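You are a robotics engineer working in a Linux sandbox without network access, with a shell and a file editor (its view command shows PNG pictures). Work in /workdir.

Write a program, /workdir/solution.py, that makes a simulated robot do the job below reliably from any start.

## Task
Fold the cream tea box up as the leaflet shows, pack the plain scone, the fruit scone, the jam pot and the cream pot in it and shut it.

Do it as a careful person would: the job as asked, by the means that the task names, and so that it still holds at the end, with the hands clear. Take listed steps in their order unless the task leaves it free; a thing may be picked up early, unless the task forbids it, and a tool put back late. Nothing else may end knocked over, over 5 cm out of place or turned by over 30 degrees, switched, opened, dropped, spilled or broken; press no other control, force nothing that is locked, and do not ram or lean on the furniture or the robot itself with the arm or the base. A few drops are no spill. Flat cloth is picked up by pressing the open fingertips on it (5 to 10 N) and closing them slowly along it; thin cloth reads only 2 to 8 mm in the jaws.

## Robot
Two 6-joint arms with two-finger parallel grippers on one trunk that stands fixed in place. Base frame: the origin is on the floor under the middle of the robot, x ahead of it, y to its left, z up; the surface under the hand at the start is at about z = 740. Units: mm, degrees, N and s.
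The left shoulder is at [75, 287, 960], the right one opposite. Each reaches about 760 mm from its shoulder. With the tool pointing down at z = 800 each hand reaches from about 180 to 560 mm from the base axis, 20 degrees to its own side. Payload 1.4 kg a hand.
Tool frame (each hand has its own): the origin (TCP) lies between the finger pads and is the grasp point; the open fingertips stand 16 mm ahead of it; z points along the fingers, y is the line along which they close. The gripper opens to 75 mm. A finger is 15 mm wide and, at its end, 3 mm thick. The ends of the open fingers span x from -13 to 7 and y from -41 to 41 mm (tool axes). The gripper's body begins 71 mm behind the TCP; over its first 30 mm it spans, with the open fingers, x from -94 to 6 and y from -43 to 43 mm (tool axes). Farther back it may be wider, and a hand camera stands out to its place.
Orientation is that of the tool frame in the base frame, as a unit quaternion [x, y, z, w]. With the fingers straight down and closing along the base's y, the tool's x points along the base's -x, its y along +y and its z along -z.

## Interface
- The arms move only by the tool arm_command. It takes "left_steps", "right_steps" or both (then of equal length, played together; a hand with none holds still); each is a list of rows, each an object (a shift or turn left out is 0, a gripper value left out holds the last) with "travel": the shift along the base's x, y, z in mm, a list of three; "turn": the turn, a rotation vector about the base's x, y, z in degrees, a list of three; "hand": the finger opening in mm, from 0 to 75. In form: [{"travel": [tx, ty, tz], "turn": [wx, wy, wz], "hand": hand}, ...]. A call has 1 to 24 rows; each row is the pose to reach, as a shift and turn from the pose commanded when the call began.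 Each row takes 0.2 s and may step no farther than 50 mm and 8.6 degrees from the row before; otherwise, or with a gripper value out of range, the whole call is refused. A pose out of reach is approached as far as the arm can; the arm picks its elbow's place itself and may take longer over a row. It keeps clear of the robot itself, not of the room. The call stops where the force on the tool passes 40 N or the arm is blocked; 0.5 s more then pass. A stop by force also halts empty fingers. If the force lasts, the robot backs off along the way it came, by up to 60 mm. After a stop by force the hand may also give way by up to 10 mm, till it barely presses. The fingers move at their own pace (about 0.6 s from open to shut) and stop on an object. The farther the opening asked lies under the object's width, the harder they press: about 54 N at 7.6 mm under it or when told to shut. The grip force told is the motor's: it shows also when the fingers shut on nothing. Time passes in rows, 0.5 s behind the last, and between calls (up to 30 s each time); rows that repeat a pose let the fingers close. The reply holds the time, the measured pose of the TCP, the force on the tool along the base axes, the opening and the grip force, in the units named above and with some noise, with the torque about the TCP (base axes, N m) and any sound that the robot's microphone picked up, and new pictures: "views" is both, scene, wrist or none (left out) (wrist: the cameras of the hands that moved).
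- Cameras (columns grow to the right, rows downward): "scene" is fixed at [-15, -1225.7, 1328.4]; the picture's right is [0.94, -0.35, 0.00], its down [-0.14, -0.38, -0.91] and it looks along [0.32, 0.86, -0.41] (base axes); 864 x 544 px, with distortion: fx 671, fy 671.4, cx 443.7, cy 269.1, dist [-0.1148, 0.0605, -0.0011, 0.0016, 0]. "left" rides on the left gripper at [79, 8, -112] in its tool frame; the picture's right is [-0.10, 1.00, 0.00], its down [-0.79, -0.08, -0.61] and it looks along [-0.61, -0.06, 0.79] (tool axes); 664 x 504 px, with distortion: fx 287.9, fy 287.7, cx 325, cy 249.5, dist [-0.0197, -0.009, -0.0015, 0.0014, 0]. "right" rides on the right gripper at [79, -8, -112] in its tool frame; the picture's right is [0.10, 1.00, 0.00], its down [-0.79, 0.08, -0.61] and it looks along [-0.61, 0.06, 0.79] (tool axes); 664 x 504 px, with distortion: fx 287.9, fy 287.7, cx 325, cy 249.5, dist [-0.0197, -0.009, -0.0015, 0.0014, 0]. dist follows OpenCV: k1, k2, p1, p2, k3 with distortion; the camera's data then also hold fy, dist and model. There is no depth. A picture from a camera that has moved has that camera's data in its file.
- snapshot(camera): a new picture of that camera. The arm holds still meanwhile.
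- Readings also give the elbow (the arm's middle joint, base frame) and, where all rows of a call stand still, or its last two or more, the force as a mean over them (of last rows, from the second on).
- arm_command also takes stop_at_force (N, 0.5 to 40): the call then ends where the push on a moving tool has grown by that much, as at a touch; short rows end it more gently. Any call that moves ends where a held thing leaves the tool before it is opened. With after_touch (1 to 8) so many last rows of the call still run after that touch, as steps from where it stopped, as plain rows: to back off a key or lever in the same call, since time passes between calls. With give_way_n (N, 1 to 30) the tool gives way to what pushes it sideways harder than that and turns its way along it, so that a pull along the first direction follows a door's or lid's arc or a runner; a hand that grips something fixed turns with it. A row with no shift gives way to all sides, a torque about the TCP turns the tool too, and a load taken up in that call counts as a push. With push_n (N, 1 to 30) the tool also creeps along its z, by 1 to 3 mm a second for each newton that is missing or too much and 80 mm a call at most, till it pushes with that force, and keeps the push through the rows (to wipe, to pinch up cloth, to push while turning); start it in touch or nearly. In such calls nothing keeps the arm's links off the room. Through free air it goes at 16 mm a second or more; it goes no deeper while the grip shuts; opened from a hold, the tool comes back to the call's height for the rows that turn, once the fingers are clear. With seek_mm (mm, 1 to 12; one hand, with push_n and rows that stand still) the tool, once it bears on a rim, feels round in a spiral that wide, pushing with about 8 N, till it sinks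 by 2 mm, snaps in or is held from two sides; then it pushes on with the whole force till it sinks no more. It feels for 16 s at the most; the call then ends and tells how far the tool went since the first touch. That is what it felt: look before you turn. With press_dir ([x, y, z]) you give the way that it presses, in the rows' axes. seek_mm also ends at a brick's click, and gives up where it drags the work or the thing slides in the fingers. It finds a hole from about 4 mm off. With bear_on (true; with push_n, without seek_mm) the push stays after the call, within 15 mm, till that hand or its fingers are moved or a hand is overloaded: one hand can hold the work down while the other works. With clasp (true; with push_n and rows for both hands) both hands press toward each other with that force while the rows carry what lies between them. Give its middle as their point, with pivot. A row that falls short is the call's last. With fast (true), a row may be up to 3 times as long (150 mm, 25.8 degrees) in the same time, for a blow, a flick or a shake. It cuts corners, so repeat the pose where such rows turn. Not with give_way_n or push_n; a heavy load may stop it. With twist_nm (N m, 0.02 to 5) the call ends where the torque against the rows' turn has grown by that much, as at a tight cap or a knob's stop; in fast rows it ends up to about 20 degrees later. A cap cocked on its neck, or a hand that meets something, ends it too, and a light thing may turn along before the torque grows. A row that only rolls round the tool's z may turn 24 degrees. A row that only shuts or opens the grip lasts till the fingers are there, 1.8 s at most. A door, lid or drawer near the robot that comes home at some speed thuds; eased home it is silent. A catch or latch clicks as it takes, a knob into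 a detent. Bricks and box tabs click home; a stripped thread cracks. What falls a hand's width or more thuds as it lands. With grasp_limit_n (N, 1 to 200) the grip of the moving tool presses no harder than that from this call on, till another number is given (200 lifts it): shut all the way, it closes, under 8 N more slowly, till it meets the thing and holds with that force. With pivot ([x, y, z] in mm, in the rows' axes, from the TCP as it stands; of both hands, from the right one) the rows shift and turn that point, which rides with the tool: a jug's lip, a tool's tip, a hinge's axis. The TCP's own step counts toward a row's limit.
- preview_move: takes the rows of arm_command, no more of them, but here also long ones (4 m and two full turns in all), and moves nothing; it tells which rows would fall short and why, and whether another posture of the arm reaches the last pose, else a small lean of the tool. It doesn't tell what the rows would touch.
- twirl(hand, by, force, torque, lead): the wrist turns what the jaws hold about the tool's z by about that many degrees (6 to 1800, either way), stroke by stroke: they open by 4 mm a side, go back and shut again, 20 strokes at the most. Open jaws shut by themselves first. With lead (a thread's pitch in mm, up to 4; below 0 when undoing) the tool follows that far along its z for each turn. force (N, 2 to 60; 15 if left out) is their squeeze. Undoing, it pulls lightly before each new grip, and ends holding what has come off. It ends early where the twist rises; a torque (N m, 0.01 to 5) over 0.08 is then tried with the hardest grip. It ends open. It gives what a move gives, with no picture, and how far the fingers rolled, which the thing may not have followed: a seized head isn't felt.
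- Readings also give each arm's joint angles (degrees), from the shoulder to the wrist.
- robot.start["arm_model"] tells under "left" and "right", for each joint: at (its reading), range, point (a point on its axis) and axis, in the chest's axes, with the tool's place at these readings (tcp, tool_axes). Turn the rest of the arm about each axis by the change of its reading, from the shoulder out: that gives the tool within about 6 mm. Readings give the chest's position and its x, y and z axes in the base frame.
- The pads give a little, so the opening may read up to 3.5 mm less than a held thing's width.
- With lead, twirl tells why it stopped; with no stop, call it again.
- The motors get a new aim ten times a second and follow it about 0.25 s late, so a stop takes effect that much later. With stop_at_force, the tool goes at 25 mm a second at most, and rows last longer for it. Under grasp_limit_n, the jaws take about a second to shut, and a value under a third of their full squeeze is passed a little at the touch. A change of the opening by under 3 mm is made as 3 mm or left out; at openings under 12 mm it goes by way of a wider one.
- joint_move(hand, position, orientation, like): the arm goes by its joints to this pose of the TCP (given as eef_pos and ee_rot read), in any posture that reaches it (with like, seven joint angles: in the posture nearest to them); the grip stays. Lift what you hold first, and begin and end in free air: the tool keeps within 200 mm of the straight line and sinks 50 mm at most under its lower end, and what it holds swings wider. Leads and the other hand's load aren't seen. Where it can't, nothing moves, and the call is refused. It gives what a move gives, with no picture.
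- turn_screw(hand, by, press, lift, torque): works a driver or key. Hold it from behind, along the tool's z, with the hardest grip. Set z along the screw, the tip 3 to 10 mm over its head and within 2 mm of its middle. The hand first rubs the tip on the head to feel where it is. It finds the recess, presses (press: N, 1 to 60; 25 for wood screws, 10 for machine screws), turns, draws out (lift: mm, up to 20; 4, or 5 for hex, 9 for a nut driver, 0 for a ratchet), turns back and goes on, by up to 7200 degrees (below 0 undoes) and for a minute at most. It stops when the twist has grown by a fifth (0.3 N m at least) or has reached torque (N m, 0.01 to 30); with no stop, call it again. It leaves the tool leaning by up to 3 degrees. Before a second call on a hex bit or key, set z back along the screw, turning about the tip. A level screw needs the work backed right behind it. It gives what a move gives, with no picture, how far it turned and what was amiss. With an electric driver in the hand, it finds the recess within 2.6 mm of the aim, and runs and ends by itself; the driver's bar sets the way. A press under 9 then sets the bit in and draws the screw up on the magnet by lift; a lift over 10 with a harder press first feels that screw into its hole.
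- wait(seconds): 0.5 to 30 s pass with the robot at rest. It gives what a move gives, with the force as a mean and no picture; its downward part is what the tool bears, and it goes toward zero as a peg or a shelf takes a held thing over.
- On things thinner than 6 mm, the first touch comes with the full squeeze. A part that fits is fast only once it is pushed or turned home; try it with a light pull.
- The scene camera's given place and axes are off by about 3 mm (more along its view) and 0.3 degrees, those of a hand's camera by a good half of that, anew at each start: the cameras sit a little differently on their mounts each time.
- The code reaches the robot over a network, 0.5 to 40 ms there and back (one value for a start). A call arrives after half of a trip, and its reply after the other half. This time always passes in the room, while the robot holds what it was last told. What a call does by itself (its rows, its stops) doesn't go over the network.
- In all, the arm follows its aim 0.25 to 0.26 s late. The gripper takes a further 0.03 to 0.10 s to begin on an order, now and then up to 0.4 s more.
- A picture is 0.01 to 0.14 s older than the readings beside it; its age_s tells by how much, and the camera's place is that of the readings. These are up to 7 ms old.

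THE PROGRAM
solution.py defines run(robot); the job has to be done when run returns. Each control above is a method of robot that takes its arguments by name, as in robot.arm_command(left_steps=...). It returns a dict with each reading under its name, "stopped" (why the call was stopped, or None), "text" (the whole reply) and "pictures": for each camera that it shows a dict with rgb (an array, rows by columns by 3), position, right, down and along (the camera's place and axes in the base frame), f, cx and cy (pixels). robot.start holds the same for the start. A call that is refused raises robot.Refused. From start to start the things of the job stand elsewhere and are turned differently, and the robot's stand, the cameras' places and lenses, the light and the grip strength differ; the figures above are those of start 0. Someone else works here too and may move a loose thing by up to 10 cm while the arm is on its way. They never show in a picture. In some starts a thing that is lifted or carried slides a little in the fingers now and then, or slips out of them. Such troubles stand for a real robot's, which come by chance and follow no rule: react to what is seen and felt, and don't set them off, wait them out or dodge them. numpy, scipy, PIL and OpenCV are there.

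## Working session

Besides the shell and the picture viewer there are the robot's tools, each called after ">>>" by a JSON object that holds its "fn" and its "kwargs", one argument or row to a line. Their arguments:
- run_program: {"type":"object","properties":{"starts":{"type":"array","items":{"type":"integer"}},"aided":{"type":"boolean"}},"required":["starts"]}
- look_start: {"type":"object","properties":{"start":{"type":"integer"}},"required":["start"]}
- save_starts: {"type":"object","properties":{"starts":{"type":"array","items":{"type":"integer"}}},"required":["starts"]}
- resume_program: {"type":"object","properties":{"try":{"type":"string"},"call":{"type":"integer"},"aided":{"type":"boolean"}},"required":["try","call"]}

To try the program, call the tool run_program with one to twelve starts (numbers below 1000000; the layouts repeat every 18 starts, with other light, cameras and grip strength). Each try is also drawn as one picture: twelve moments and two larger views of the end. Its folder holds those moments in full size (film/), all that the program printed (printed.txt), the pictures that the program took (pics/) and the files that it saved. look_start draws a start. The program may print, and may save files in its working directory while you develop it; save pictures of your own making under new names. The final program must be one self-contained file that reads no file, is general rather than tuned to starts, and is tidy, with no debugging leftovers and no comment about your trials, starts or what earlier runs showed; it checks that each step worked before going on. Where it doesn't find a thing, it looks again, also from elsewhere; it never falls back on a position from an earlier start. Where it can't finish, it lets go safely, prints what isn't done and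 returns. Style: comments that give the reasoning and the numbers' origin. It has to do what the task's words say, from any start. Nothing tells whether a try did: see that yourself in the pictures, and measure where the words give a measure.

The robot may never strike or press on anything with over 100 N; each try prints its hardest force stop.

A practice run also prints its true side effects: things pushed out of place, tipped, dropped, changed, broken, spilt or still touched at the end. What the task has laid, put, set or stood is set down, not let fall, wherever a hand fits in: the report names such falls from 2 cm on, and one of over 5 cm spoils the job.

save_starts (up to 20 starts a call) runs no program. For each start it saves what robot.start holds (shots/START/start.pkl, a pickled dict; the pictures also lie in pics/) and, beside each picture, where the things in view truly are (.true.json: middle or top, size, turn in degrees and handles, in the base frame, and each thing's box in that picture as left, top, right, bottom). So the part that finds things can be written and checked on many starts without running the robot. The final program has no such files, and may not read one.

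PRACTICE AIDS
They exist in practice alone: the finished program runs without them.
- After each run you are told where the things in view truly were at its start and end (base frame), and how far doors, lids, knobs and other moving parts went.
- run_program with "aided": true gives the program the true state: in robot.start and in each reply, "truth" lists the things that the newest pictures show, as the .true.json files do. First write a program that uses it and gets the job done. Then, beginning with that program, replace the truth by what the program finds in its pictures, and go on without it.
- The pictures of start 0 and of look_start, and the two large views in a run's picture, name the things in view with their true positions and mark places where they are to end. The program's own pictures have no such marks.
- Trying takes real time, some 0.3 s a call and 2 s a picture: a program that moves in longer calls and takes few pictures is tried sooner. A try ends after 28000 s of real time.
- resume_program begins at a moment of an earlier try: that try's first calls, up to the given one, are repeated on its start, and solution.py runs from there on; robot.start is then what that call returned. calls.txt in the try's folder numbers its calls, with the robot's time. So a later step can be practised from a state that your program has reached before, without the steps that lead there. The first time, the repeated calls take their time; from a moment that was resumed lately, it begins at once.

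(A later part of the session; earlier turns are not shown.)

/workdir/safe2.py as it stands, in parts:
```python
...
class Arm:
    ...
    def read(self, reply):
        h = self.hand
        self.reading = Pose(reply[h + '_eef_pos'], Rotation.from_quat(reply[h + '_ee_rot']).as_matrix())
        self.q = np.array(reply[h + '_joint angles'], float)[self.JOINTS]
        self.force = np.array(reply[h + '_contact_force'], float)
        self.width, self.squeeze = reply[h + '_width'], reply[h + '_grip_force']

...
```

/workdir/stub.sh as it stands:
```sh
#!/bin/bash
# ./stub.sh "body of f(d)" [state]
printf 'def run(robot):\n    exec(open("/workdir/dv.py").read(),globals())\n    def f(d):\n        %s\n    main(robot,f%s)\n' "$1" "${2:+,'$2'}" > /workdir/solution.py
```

```bash
cd /workdir && cat dv.py st.py lg.py ed.py; cat solution.py
```

```text
# development wrapper: logging, comparison with the truth, checkpoints for resume
import sys,pickle,glob,os,copy,time,traceback
for _f in sorted(glob.glob('/workdir/src/*.py')): exec(compile(open(_f).read().replace('\ndef run(','\ndef real_run('),_f,'exec'))
import builtins
if 'MOCK' not in globals():
    _log=open('log.txt','w',buffering=1)
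    def print(*a,**k): builtins.print(*a,**dict(k,file=_log))
def main(robot,f,state=None):
    d=Dev(robot,state)
    try: f(d); builtins.print('done')
    except Exception as e: traceback.print_exc(file=_log); builtins.print('FAILED',repr(e))
np.set_printoptions(suppress=True,linewidth=200,precision=1)
SHORT={'right side':'RS','left side':'LS','right front ear':'RFE','left front ear':'LFE','right back ear':'RBE','left back ear':'LBE','front wall':'FW','wall top':'WT','inner wall':'IW','back wall':'BW','lid':'LID','lid flap':'FL','right lid wing':'RW','left lid wing':'LW'}
MINE={v:k.replace('right','near').replace('left','far').replace('lid ','') for k,v in SHORT.items()}
class Spy:
    "wraps the robot, keeps the truth"
    def __init__(s,robot):
        s.r=robot; s.start=dict(robot.start); s.Refused=robot.Refused; s.T={}; s.n=0; s.fresh=set(); s.see(s.start); s.last=s.start
        if 'arm_model' not in s.start: s.start['arm_model']=pickle.load(open('/workdir/shots/0/start.pkl','rb'))['arm_model']
    def see(s,r):
        if r.get('truth') is not None and 'clock' in r:
            s.fresh={t['name'] for t in r['truth']}; s.T.update({t['name']:t for t in r['truth']}); s.derive()
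        s.clock=r.get('clock',getattr(s,'clock',0))
    def derive(s):
        N='cream tea box '; s.extra=set()
        if N[:-1] not in s.fresh: return
        loc=lambda n,k:s.pose().local(s.T[N+n][k])[1:]-(0,1.3)
        put=lambda n,a:(s.T.setdefault(N+n,{'axis':[-1,0,0]}).update(now=a),s.extra.add(N+n))
        hinge=None
        if N+'lid' in s.fresh: hinge=loc('lid','pivot')
        elif N+'lid flap' in s.fresh:
            v=loc('lid flap','pivot')-(-89,0); L=np.linalg.norm(v)
            lid=np.degrees(np.arccos(np.clip((L*L-43.2**2-168**2)/2/43.2/168,-1,1)))
            if N+'back wall' not in s.fresh: put('back wall',np.degrees(np.arctan2(v[1],-v[0])-np.arcsin(168*np.sin(np.radians(lid))/L))%360)
            put('lid',lid)
        if hinge is not None and N+'back wall' not in s.fresh: put('back wall',np.degrees(np.arctan2(hinge[1],-89-hinge[0])))
    extra=()
    def __getattr__(s,k):
        def f(**kw):
            r=getattr(s.r,k)(**kw); s.n+=1; s.see(r)
            if 'left_eef_pos' in r: s.last=r
            ex=[l for l in r['text'].split('\n') if l and not l.startswith(('left_','right_','chest','clock','every row','left joints','right joints','pic'))]
            if ex and k!='snapshot': print('   !',s.n,k,str(ex)[:200])
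            return r
        return f
    def pose(s):
        b=s.T['cream tea box']; c=b['centre']; yaw=b['yaw']%360-180
        for n,sg in (('cream tea box back wall',-1),('cream tea box front wall',1)):
            if n in s.fresh:
                a=s.T[n]['axis']; yaw=np.clip(np.degrees(np.arctan2(sg*a[1],sg*a[0])),yaw-.5,yaw+.5)
        return Pose((c[0],c[1],740),turn(Z,yaw))
    def angles(s):
        out={}
        for k,v in SHORT.items():
            k='cream tea box '+k
            if k in s.T: out[v]=(s.T[k]['now'],'' if k in s.fresh else '~' if k in s.extra else '?')
        return out
class Dev(Job):
    SAVE=('sight','room','clicks','gauge','notes')
    def __init__(s,robot,state=None):
        Job.__init__(s,Spy(robot)); s.spy=s.robot; s.mock=type(robot).__name__=='Mock'; s.gauge=None; s.shown={}; s.notes={}; s.log=[]; s.dir=os.getcwd()
        if s.mock:
            for a in s.arms.values(): a.fault[:]=0
        if state:
            d=[pickle.load(open(f,'rb')) for f in glob.glob(f'/workdir/runs/{state}/ck_*.pkl')]; d=min(d,key=lambda d:abs(d['clock']-s.spy.clock)); print('resumed',d['tag'],d['clock'],s.spy.clock)
            g=s.sight; g.faults[:]=d['faults']; g.doubt=d['doubt']; g.levers=d['levers']; g.locked=set(d.get('locked',g.locked)); g.box=g.kept=Pose(*d['box']); s.angles.update(d['angles'])
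            s.room=Room.__new__(Room); s.room.__dict__.update(d['room']); s.clicks=d['clicks']; s.gauge=d['gauge'] and Pose(*d['gauge']); s.spy.T={**d['T'],**s.spy.T}; s.spy.n=d['n']; s.notes=d['notes']
            s.__dict__.update(d.get('more',{})); s.berth=Pose(*(d.get('berth') or d['box']))
            for h,a in s.arms.items():
                new=Arm(d['start'],h); a.__dict__.update({k:v for k,v in new.__dict__.items() if k in('home','range','points','axes','tool')}); a.command=Pose(*d['cmd'][h])
            s.spy.start.update(d['start'])
    def state(s):
        g=s.sight; P=lambda p:p and (p.p,p.R)
        return dict(clock=s.spy.clock,n=s.spy.n,faults=g.faults.copy(),doubt=g.doubt.copy(),levers=g.levers,locked=set(g.locked),box=P(g.kept),angles=dict(s.angles),room=s.room and s.room.__dict__,clicks=s.clicks,gauge=P(s.gauge),T=copy.deepcopy(s.spy.T),notes=s.notes,
                    cmd={h:P(a.command) for h,a in s.arms.items()},start={k:v for k,v in s.spy.start.items() if k not in('pictures','truth')},more={k:getattr(s,k) for k in('packed','seen') if hasattr(s,k)},berth=P(s.berth))
    def checkpoint(s,tag):
        if not s.mock: pickle.dump(dict(s.state(),tag=tag),open(f'ck_{s.spy.n:04d}.pkl','wb'))
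    def true_box(s):
        t=s.spy.pose(); return Pose(s.gauge.at(t.p),s.gauge.R@t.R)
    def report(s,full=False):
        out=f'box{s.box.p[:2]} {s.box.yaw:.1f}'; T=s.spy.angles()
        if 'cream tea box' in s.spy.T and not s.mock:
            if s.gauge is None: t=s.spy.pose(); R=s.box.R@t.R.T; s.gauge=Pose(s.box.p-R@t.p,R)
            t=s.true_box(); out+=f' err{t.local(s.box.p)[:2]} {s.box.yaw-t.yaw:.1f}'
        for k,n in MINE.items():
            a=s.angles[n]; t,q=T.get(k,(a,'?')); old=s.shown.get(k,(0,0))
            if abs(a-old[0])>2.5 or abs(t-old[1])>2.5 or (abs(a-t)>4 and q!='?') or (full and abs(a)>2): out+=f' {k}={a:.0f}/{t:.0f}{q}'; s.shown[k]=(a,t)
        return out
    def say(s,tag,*hands,point=TIP):
        print(s.spy.n,f'{s.spy.clock:.0f}s',tag,*[f"{h[0].upper()}{s.box.local(s.arms[h].pose.at(point))} F{s.arms[h].force@s.box.R} w{s.arms[h].width}" for h in hands],
              ' '.join(f'{k}={t:.1f}{q}' for k,(t,q) in s.spy.angles().items() if k in s.watch),('tb'+str(s.box.local(s.true_box().p)[:2])) if s.gauge else '',s.tab() if 'IW' in s.watch else '')
    watch=()
    def shot(s,*cams):
        for c in cams: s.robot.snapshot(camera=c)
    def views(s,cameras=HANDS):
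        pics={c:s.robot.snapshot(camera=c)['pictures'][c] for c in cameras}
        s.entry=dict(s.state(),room=None,pics={c:dict(p,rgb=cv2.imencode('.png',np.asarray(p['rgb']))[1]) for c,p in pics.items()},reply={k:v for k,v in s.spy.last.items() if k not in('pictures','truth')},truth=s.spy.angles(),creases=(),caller=sys._getframe(1).f_code.co_name)
        s.entry['n']=s.spy.n; pickle.dump(s.entry,open(f'look_{s.spy.n:04d}.pkl','wb'))
        return [s.sight.view(c,p) for c,p in pics.items()]
    def survey(s):
        if s.mock:
            s.sight.release(s.spy.pose()); s.room=Room.__new__(Room); s.room.edge=0; s.room.free=np.full((10,10),99.); return
        if s.room: return
        Job.survey(s); print(s.spy.n,'survey',s.report(),'edge',s.room.edge,*[a.fault[16:19] for a in s.arms.values()]); s.checkpoint('survey')
    def look(s,views,creases=(),need=.35):
        if s.mock: return True
        t=time.time(); s.entry.update(need=need,creases=creases,caller=sys._getframe(1).f_code.co_name); pickle.dump(s.entry,open(f'look_{s.spy.n:04d}.pkl','wb'))
        ok=s.sight.update(views,creases,need); sh=copy.deepcopy(s.sight).fit(copy.deepcopy(views),(2,),learn=False)
        print(s.spy.n,f'{s.spy.clock:.0f}s','  ',s.entry['caller'],'' if ok else 'FAILED',np.round(np.array(sh)*100).astype(int),s.report())
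        if s.trust:
            for k,(t,q) in s.spy.angles().items():
                if q!='?' and abs(s.angles[MINE[k]]-t)>s.trust: print('   OVERRIDE',k); s.angles[MINE[k]]=t
        return ok
    trust=0
    def inspect(s,*c): Job.inspect(s,*c); s.checkpoint('inspect')
    def touch(s,*a): z=Job.touch(s,*a); print('   floor',round(z,1)); return z
    def lay(s,*a,**k):
        if not s.mock: Job.lay(s,*a,**k)
    def place(s,hand,spot,R,point=TIP,width=None,force=None):
        p=Job.place(s,hand,spot,R,point,width,force)
        if force is not None: p.nominal=(s.box.tool(spot,R,point,width),s.box.R@force)
        return p
    def move(s,goals,**kw):
        if s.mock:
            for h,g in goals.items():
                g=g[-1] if isinstance(g,list) else g; n=getattr(g,'nominal',None)
                s.spy.r.actual[h]=n and (s.arms[h].as_read(n[0]),-n[1]+3*Z)
        r=Job.move(s,goals,**kw)
        if s.trace: s.say('mv',*s.trace)
        return r
    trace=()
    def grip(s,hand,width,limit=200):
        r=Job.grip(s,hand,width,limit)
        if s.trace: s.say(f'grip {width}/{limit}',*s.trace)
        return r
    def tab(s):
        T=s.spy.angles(); a=np.cumsum([T[k][0] for k in('FW','WT','IW')]); v=lambda a:vec(*cos_sin(a))
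        return 'tab'+str(vec(89,1.35)+43*v(a[0])+6.7*v(a[1])+44.2*v(a[2]))
    def wait(s,seconds):
        Job.wait(s,seconds)
        if seconds>=3 and not s.mock:
            T=s.spy.angles(); print('      held',*[f'{k}={t:.0f}{q}' for k,(t,q) in T.items() if abs(t-s.angles[MINE[k]])>6 and q!='?'],'F',*[a.force@s.box.R for a in s.arms.values()])
    def item(s,name):
        t=s.spy.T.get(name)
        return None if t is None or s.gauge is None else s.gauge.at(t['centre'])
    def slid(s,name,view,width):
        r=Job.slid(s,name,view,width); a=s.arms[FOOD[name].hand]; t=s.spy.T.get(name); t=a.pose.p[2]-21-t['foot_top_z'][0] if t else 99
        if r>5 or abs(r-t)>4: print(s.spy.n,'   slid',round(r),'true',round(t),'w',a.width,width)
        return r
    def glimpse(s,name,hand):
        f,m=Job.glimpse(s,name,hand); t=s.item(name); T=s.spy.T.get(name,{})
        print(s.spy.n,f'{s.spy.clock:.0f}s  see',name[:5],f if f is None else np.round(f),f'{m:.2f}','' if t is None or f is None else f'err{(f-t)[:2]} z{T["foot_top_z"][0]:.0f}','' if name in s.spy.fresh else 'stale',f'TILT{T["tilt"]}' if T.get('tilt',0)>5 else '')
        return f,m
    def bear(s,name,poses,**k):
        try: Job.bear(s,name,poses,**k)
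        finally:
            a=s.arms[FOOD[name].hand]; t=s.item(name)
            if t is None or np.linalg.norm(t-a.pose.p+(0,0,6))>7 or not s.holds(name): print(s.spy.n,'   bear z',round(a.pose.p[2]-740),'w',a.width,None if t is None else np.round(t-a.pose.p),'tilt',s.spy.T.get(name,{}).get('tilt'),'' if name in s.spy.fresh else 'stale')
def _logged(name):
    f=getattr(Job,name)
    def g(s,*a,**k):
        print(s.spy.n,f'{s.spy.clock:.0f}s',name.upper(),*[np.round(x.p[:2]) if isinstance(x,Pose) else round(x) if isinstance(x,float) else x for x in a if not isinstance(x,(tuple,np.ndarray))])
        r=f(s,*a,**k)
        if name=='roll' and s.mock: s.clicks=2
        return r
    setattr(Dev,name,g)
for _n in ('slide','haul','peel','sweep','tip','ears','nudge','roll','seat','lift_lid','raise_wall','shut_lid','carry'):
    if hasattr(Job,_n): _logged(_n)

STEPS=('survey','fold_sides','fold_front','fold_back_ears','fold_wings','fold_flap','fold_back','pack','shut')
def whole(d,first='survey',last='shut'):
    if (first,last)==('survey','shut'): d.perform()
    else:
        for n in STEPS[STEPS.index(first):STEPS.index(last)+1]: getattr(d,n)()
    d.shot('scene'); print('END',d.report(True))
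# summary of a batch: python3 st.py 094
import sys,glob,re
for f in sorted(glob.glob(f'/workdir/runs/{sys.argv[1]}_start*/log.txt')):
    L=[l.strip() for l in open(f)]; ops=[m[1].lower() for l in L for m in [re.match(r'\d+ \d+s ([A-Z_]+)\b',l)] if m]
    cnt={o:ops.count(o) for o in dict.fromkeys(ops)}; usual=dict(peel=1,sweep=6,tip=5,ears=2,roll=1,seat=1,lift_lid=1,raise_wall=1,carry=4,shut_lid=1)
    odd=[l[:90] for l in L if re.match(r"[a-zN][a-z ]+: ",l) or ' FAILED' in l and 'inspect' not in l]
    n=f.split('start')[1].split('/')[0]
    print(n,f'L{int(n)%18}',' '.join(f'{o}{c}' for o,c in cnt.items() if usual.get(o)!=c),*odd,sep=' | ')
# compact view of a run's log: python3 lg.py 074_start2 [from [to]]
import sys,re,os
lo=int(sys.argv[2]) if len(sys.argv)>2 else 0; hi=int(sys.argv[3]) if len(sys.argv)>3 else 1e9; n=0; out=[]
for l in open(f'/workdir/runs/{sys.argv[1]}/log.txt' if os.path.exists(f'/workdir/runs/{sys.argv[1]}/log.txt') else f'/workdir/runs/{sys.argv[1]}/printed.txt'):
    l=l.strip(); m=re.match(r'!? ?(\d+) ',l)
    if m: n=int(m.group(1))
    if not l or l.startswith(('....','File','~~','^^')) or not lo<=n<=hi or re.search(r"\['stops so far[^']*'\]",l): continue
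    if ' approach ' in l and 'FAILED' not in l and not re.search(r'=',l): continue
    l=re.sub(r'^(\d+) \d+s +',r'\1 ',l); l=re.sub(r'\s+',' ',l).replace('[ ','[').replace('inspect','i').replace('approach','a').replace('. ',' ').replace('.]',']')
    l=re.sub(r'box\[(\d+)\.?\d? (-?\d+)\.?\d?\]',r'(\1,\2)',l); l=re.sub(r' err\[.*?\] \S+','',l); l=l.replace('hand out of reach, aed as far as the arm can','OOR').replace(' (1 is at the shoulder)','').replace('arm_command ','')
    l=re.sub(r"'stops so far[^']*', ",'',l); l=re.sub(r' \(the readings are.*| ?; the commanded pose.*|; another posture.*','',l); l=l.replace('the force on the tool passed its limit at','FORCE').replace('preview_move','pv').replace(' hand would fall short','').replace('the arm would meet the other arm','OTHER').replace("the arm can't take that pose from this posture",'POSTURE'); l=re.sub(r'\(row \d+: ','(',l); l=l.replace('short by ','')
    if out and l.startswith('!') and re.sub(r'^! \d+','',l)==re.sub(r'^! \d+','',out[-1]): continue
    if l.startswith(('Traceback','self.','raise ','d.')): continue
    if l.startswith('held'): l=re.sub(r' F \[.*','',l)
    out.append(l[:190])
print(' | '.join(out))
def sub(f,a,b):
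    f={'a':'src/a_core.py','b':'src/b_sight.py','c':'src/c_fold.py','d':'src/d_pack.py','e':'src/e_job.py'}.get(f,f); f='/workdir/'+f
    s=open(f).read(); assert s.count(a)==1,(f,s.count(a),a); open(f,'w').write(s.replace(a,b))
def cut(f,a,z,b):
    "replace from a up to (not including) z"
    f={'a':'src/a_core.py','b':'src/b_sight.py','c':'src/c_fold.py','d':'src/d_pack.py','e':'src/e_job.py'}.get(f,f); f='/workdir/'+f
    s=open(f).read(); assert s.count(a)==1,(f,s.count(a),a); i=s.index(a); j=s.index(z,i+1) if z else len(s); open(f,'w').write(s[:i]+b+s[j:])
def run(robot):
    exec(open("/workdir/dv.py").read(),globals())
    def f(d):
        d.seat(); print('clicks',d.clicks); d.inspect('front wall','wall top','inner wall'); print(d.report(True))
    main(robot,f,'102_start215')
```

```bash
cd /workdir; ls runs/002*/pics
```

```text
000_left.json
000_left.png
000_right.json
000_right.png
000_scene.json
000_scene.png
001_left.json
001_left.png
001_right.json
001_right.png
001_scene.json
001_scene.png
002_left.json
002_left.png
003_left.json
003_left.png
004_left.json
004_left.png
005_left.json
005_left.png
007_left.json
007_left.png
008_left.json
008_left.png
009_left.json
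009_left.png
009_right.json
009_right.png
009_scene.json
009_scene.png
010_right.json
010_right.png
010_scene.json
010_scene.png
```

```bash
cd /workdir && python3 -c "
import cv2,glob
d=glob.glob('runs/002*/pics')[0]
ims=[cv2.rotate(cv2.imread(f'{d}/{n}_left.png'),cv2.ROTATE_180) for n in ('003','004')]
import numpy as np
cv2.imwrite('/tmp/s.png',cv2.resize(np.hstack(ims),None,fx=1.4,fy=1.4,interpolation=cv2.INTER_CUBIC))
"
```

```text
(no output)
```

View /tmp/s.png

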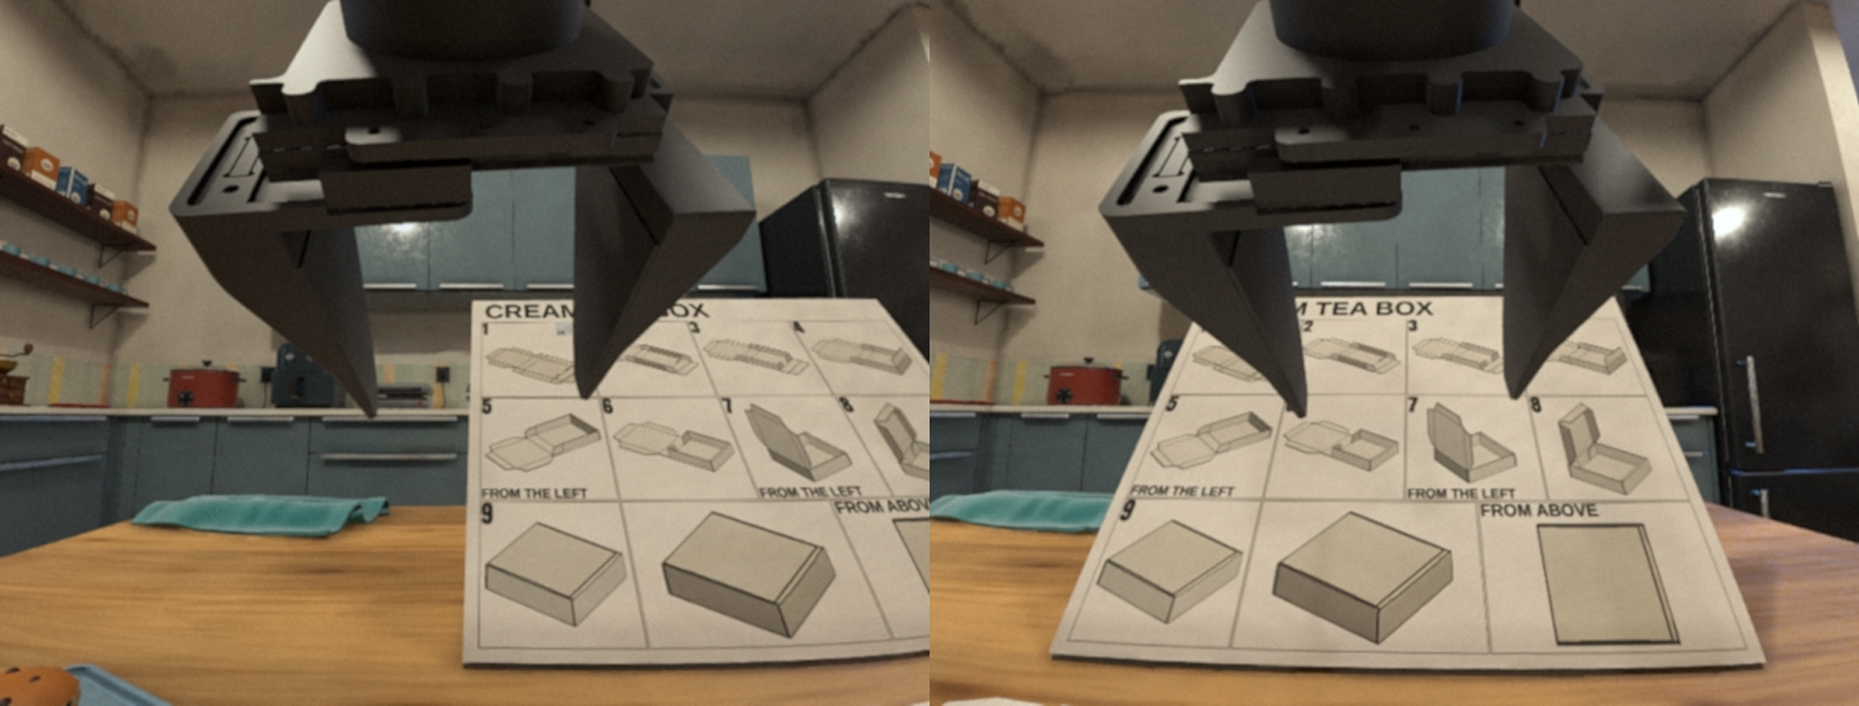

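```bash
cd /workdir && cp -r src src_107 && cat src/*.py > safe2.py && python3 -c "import ast;ast.parse(open('safe2.py').read())" && ./stub.sh "whole(d)"
```

```text
(no output)
```

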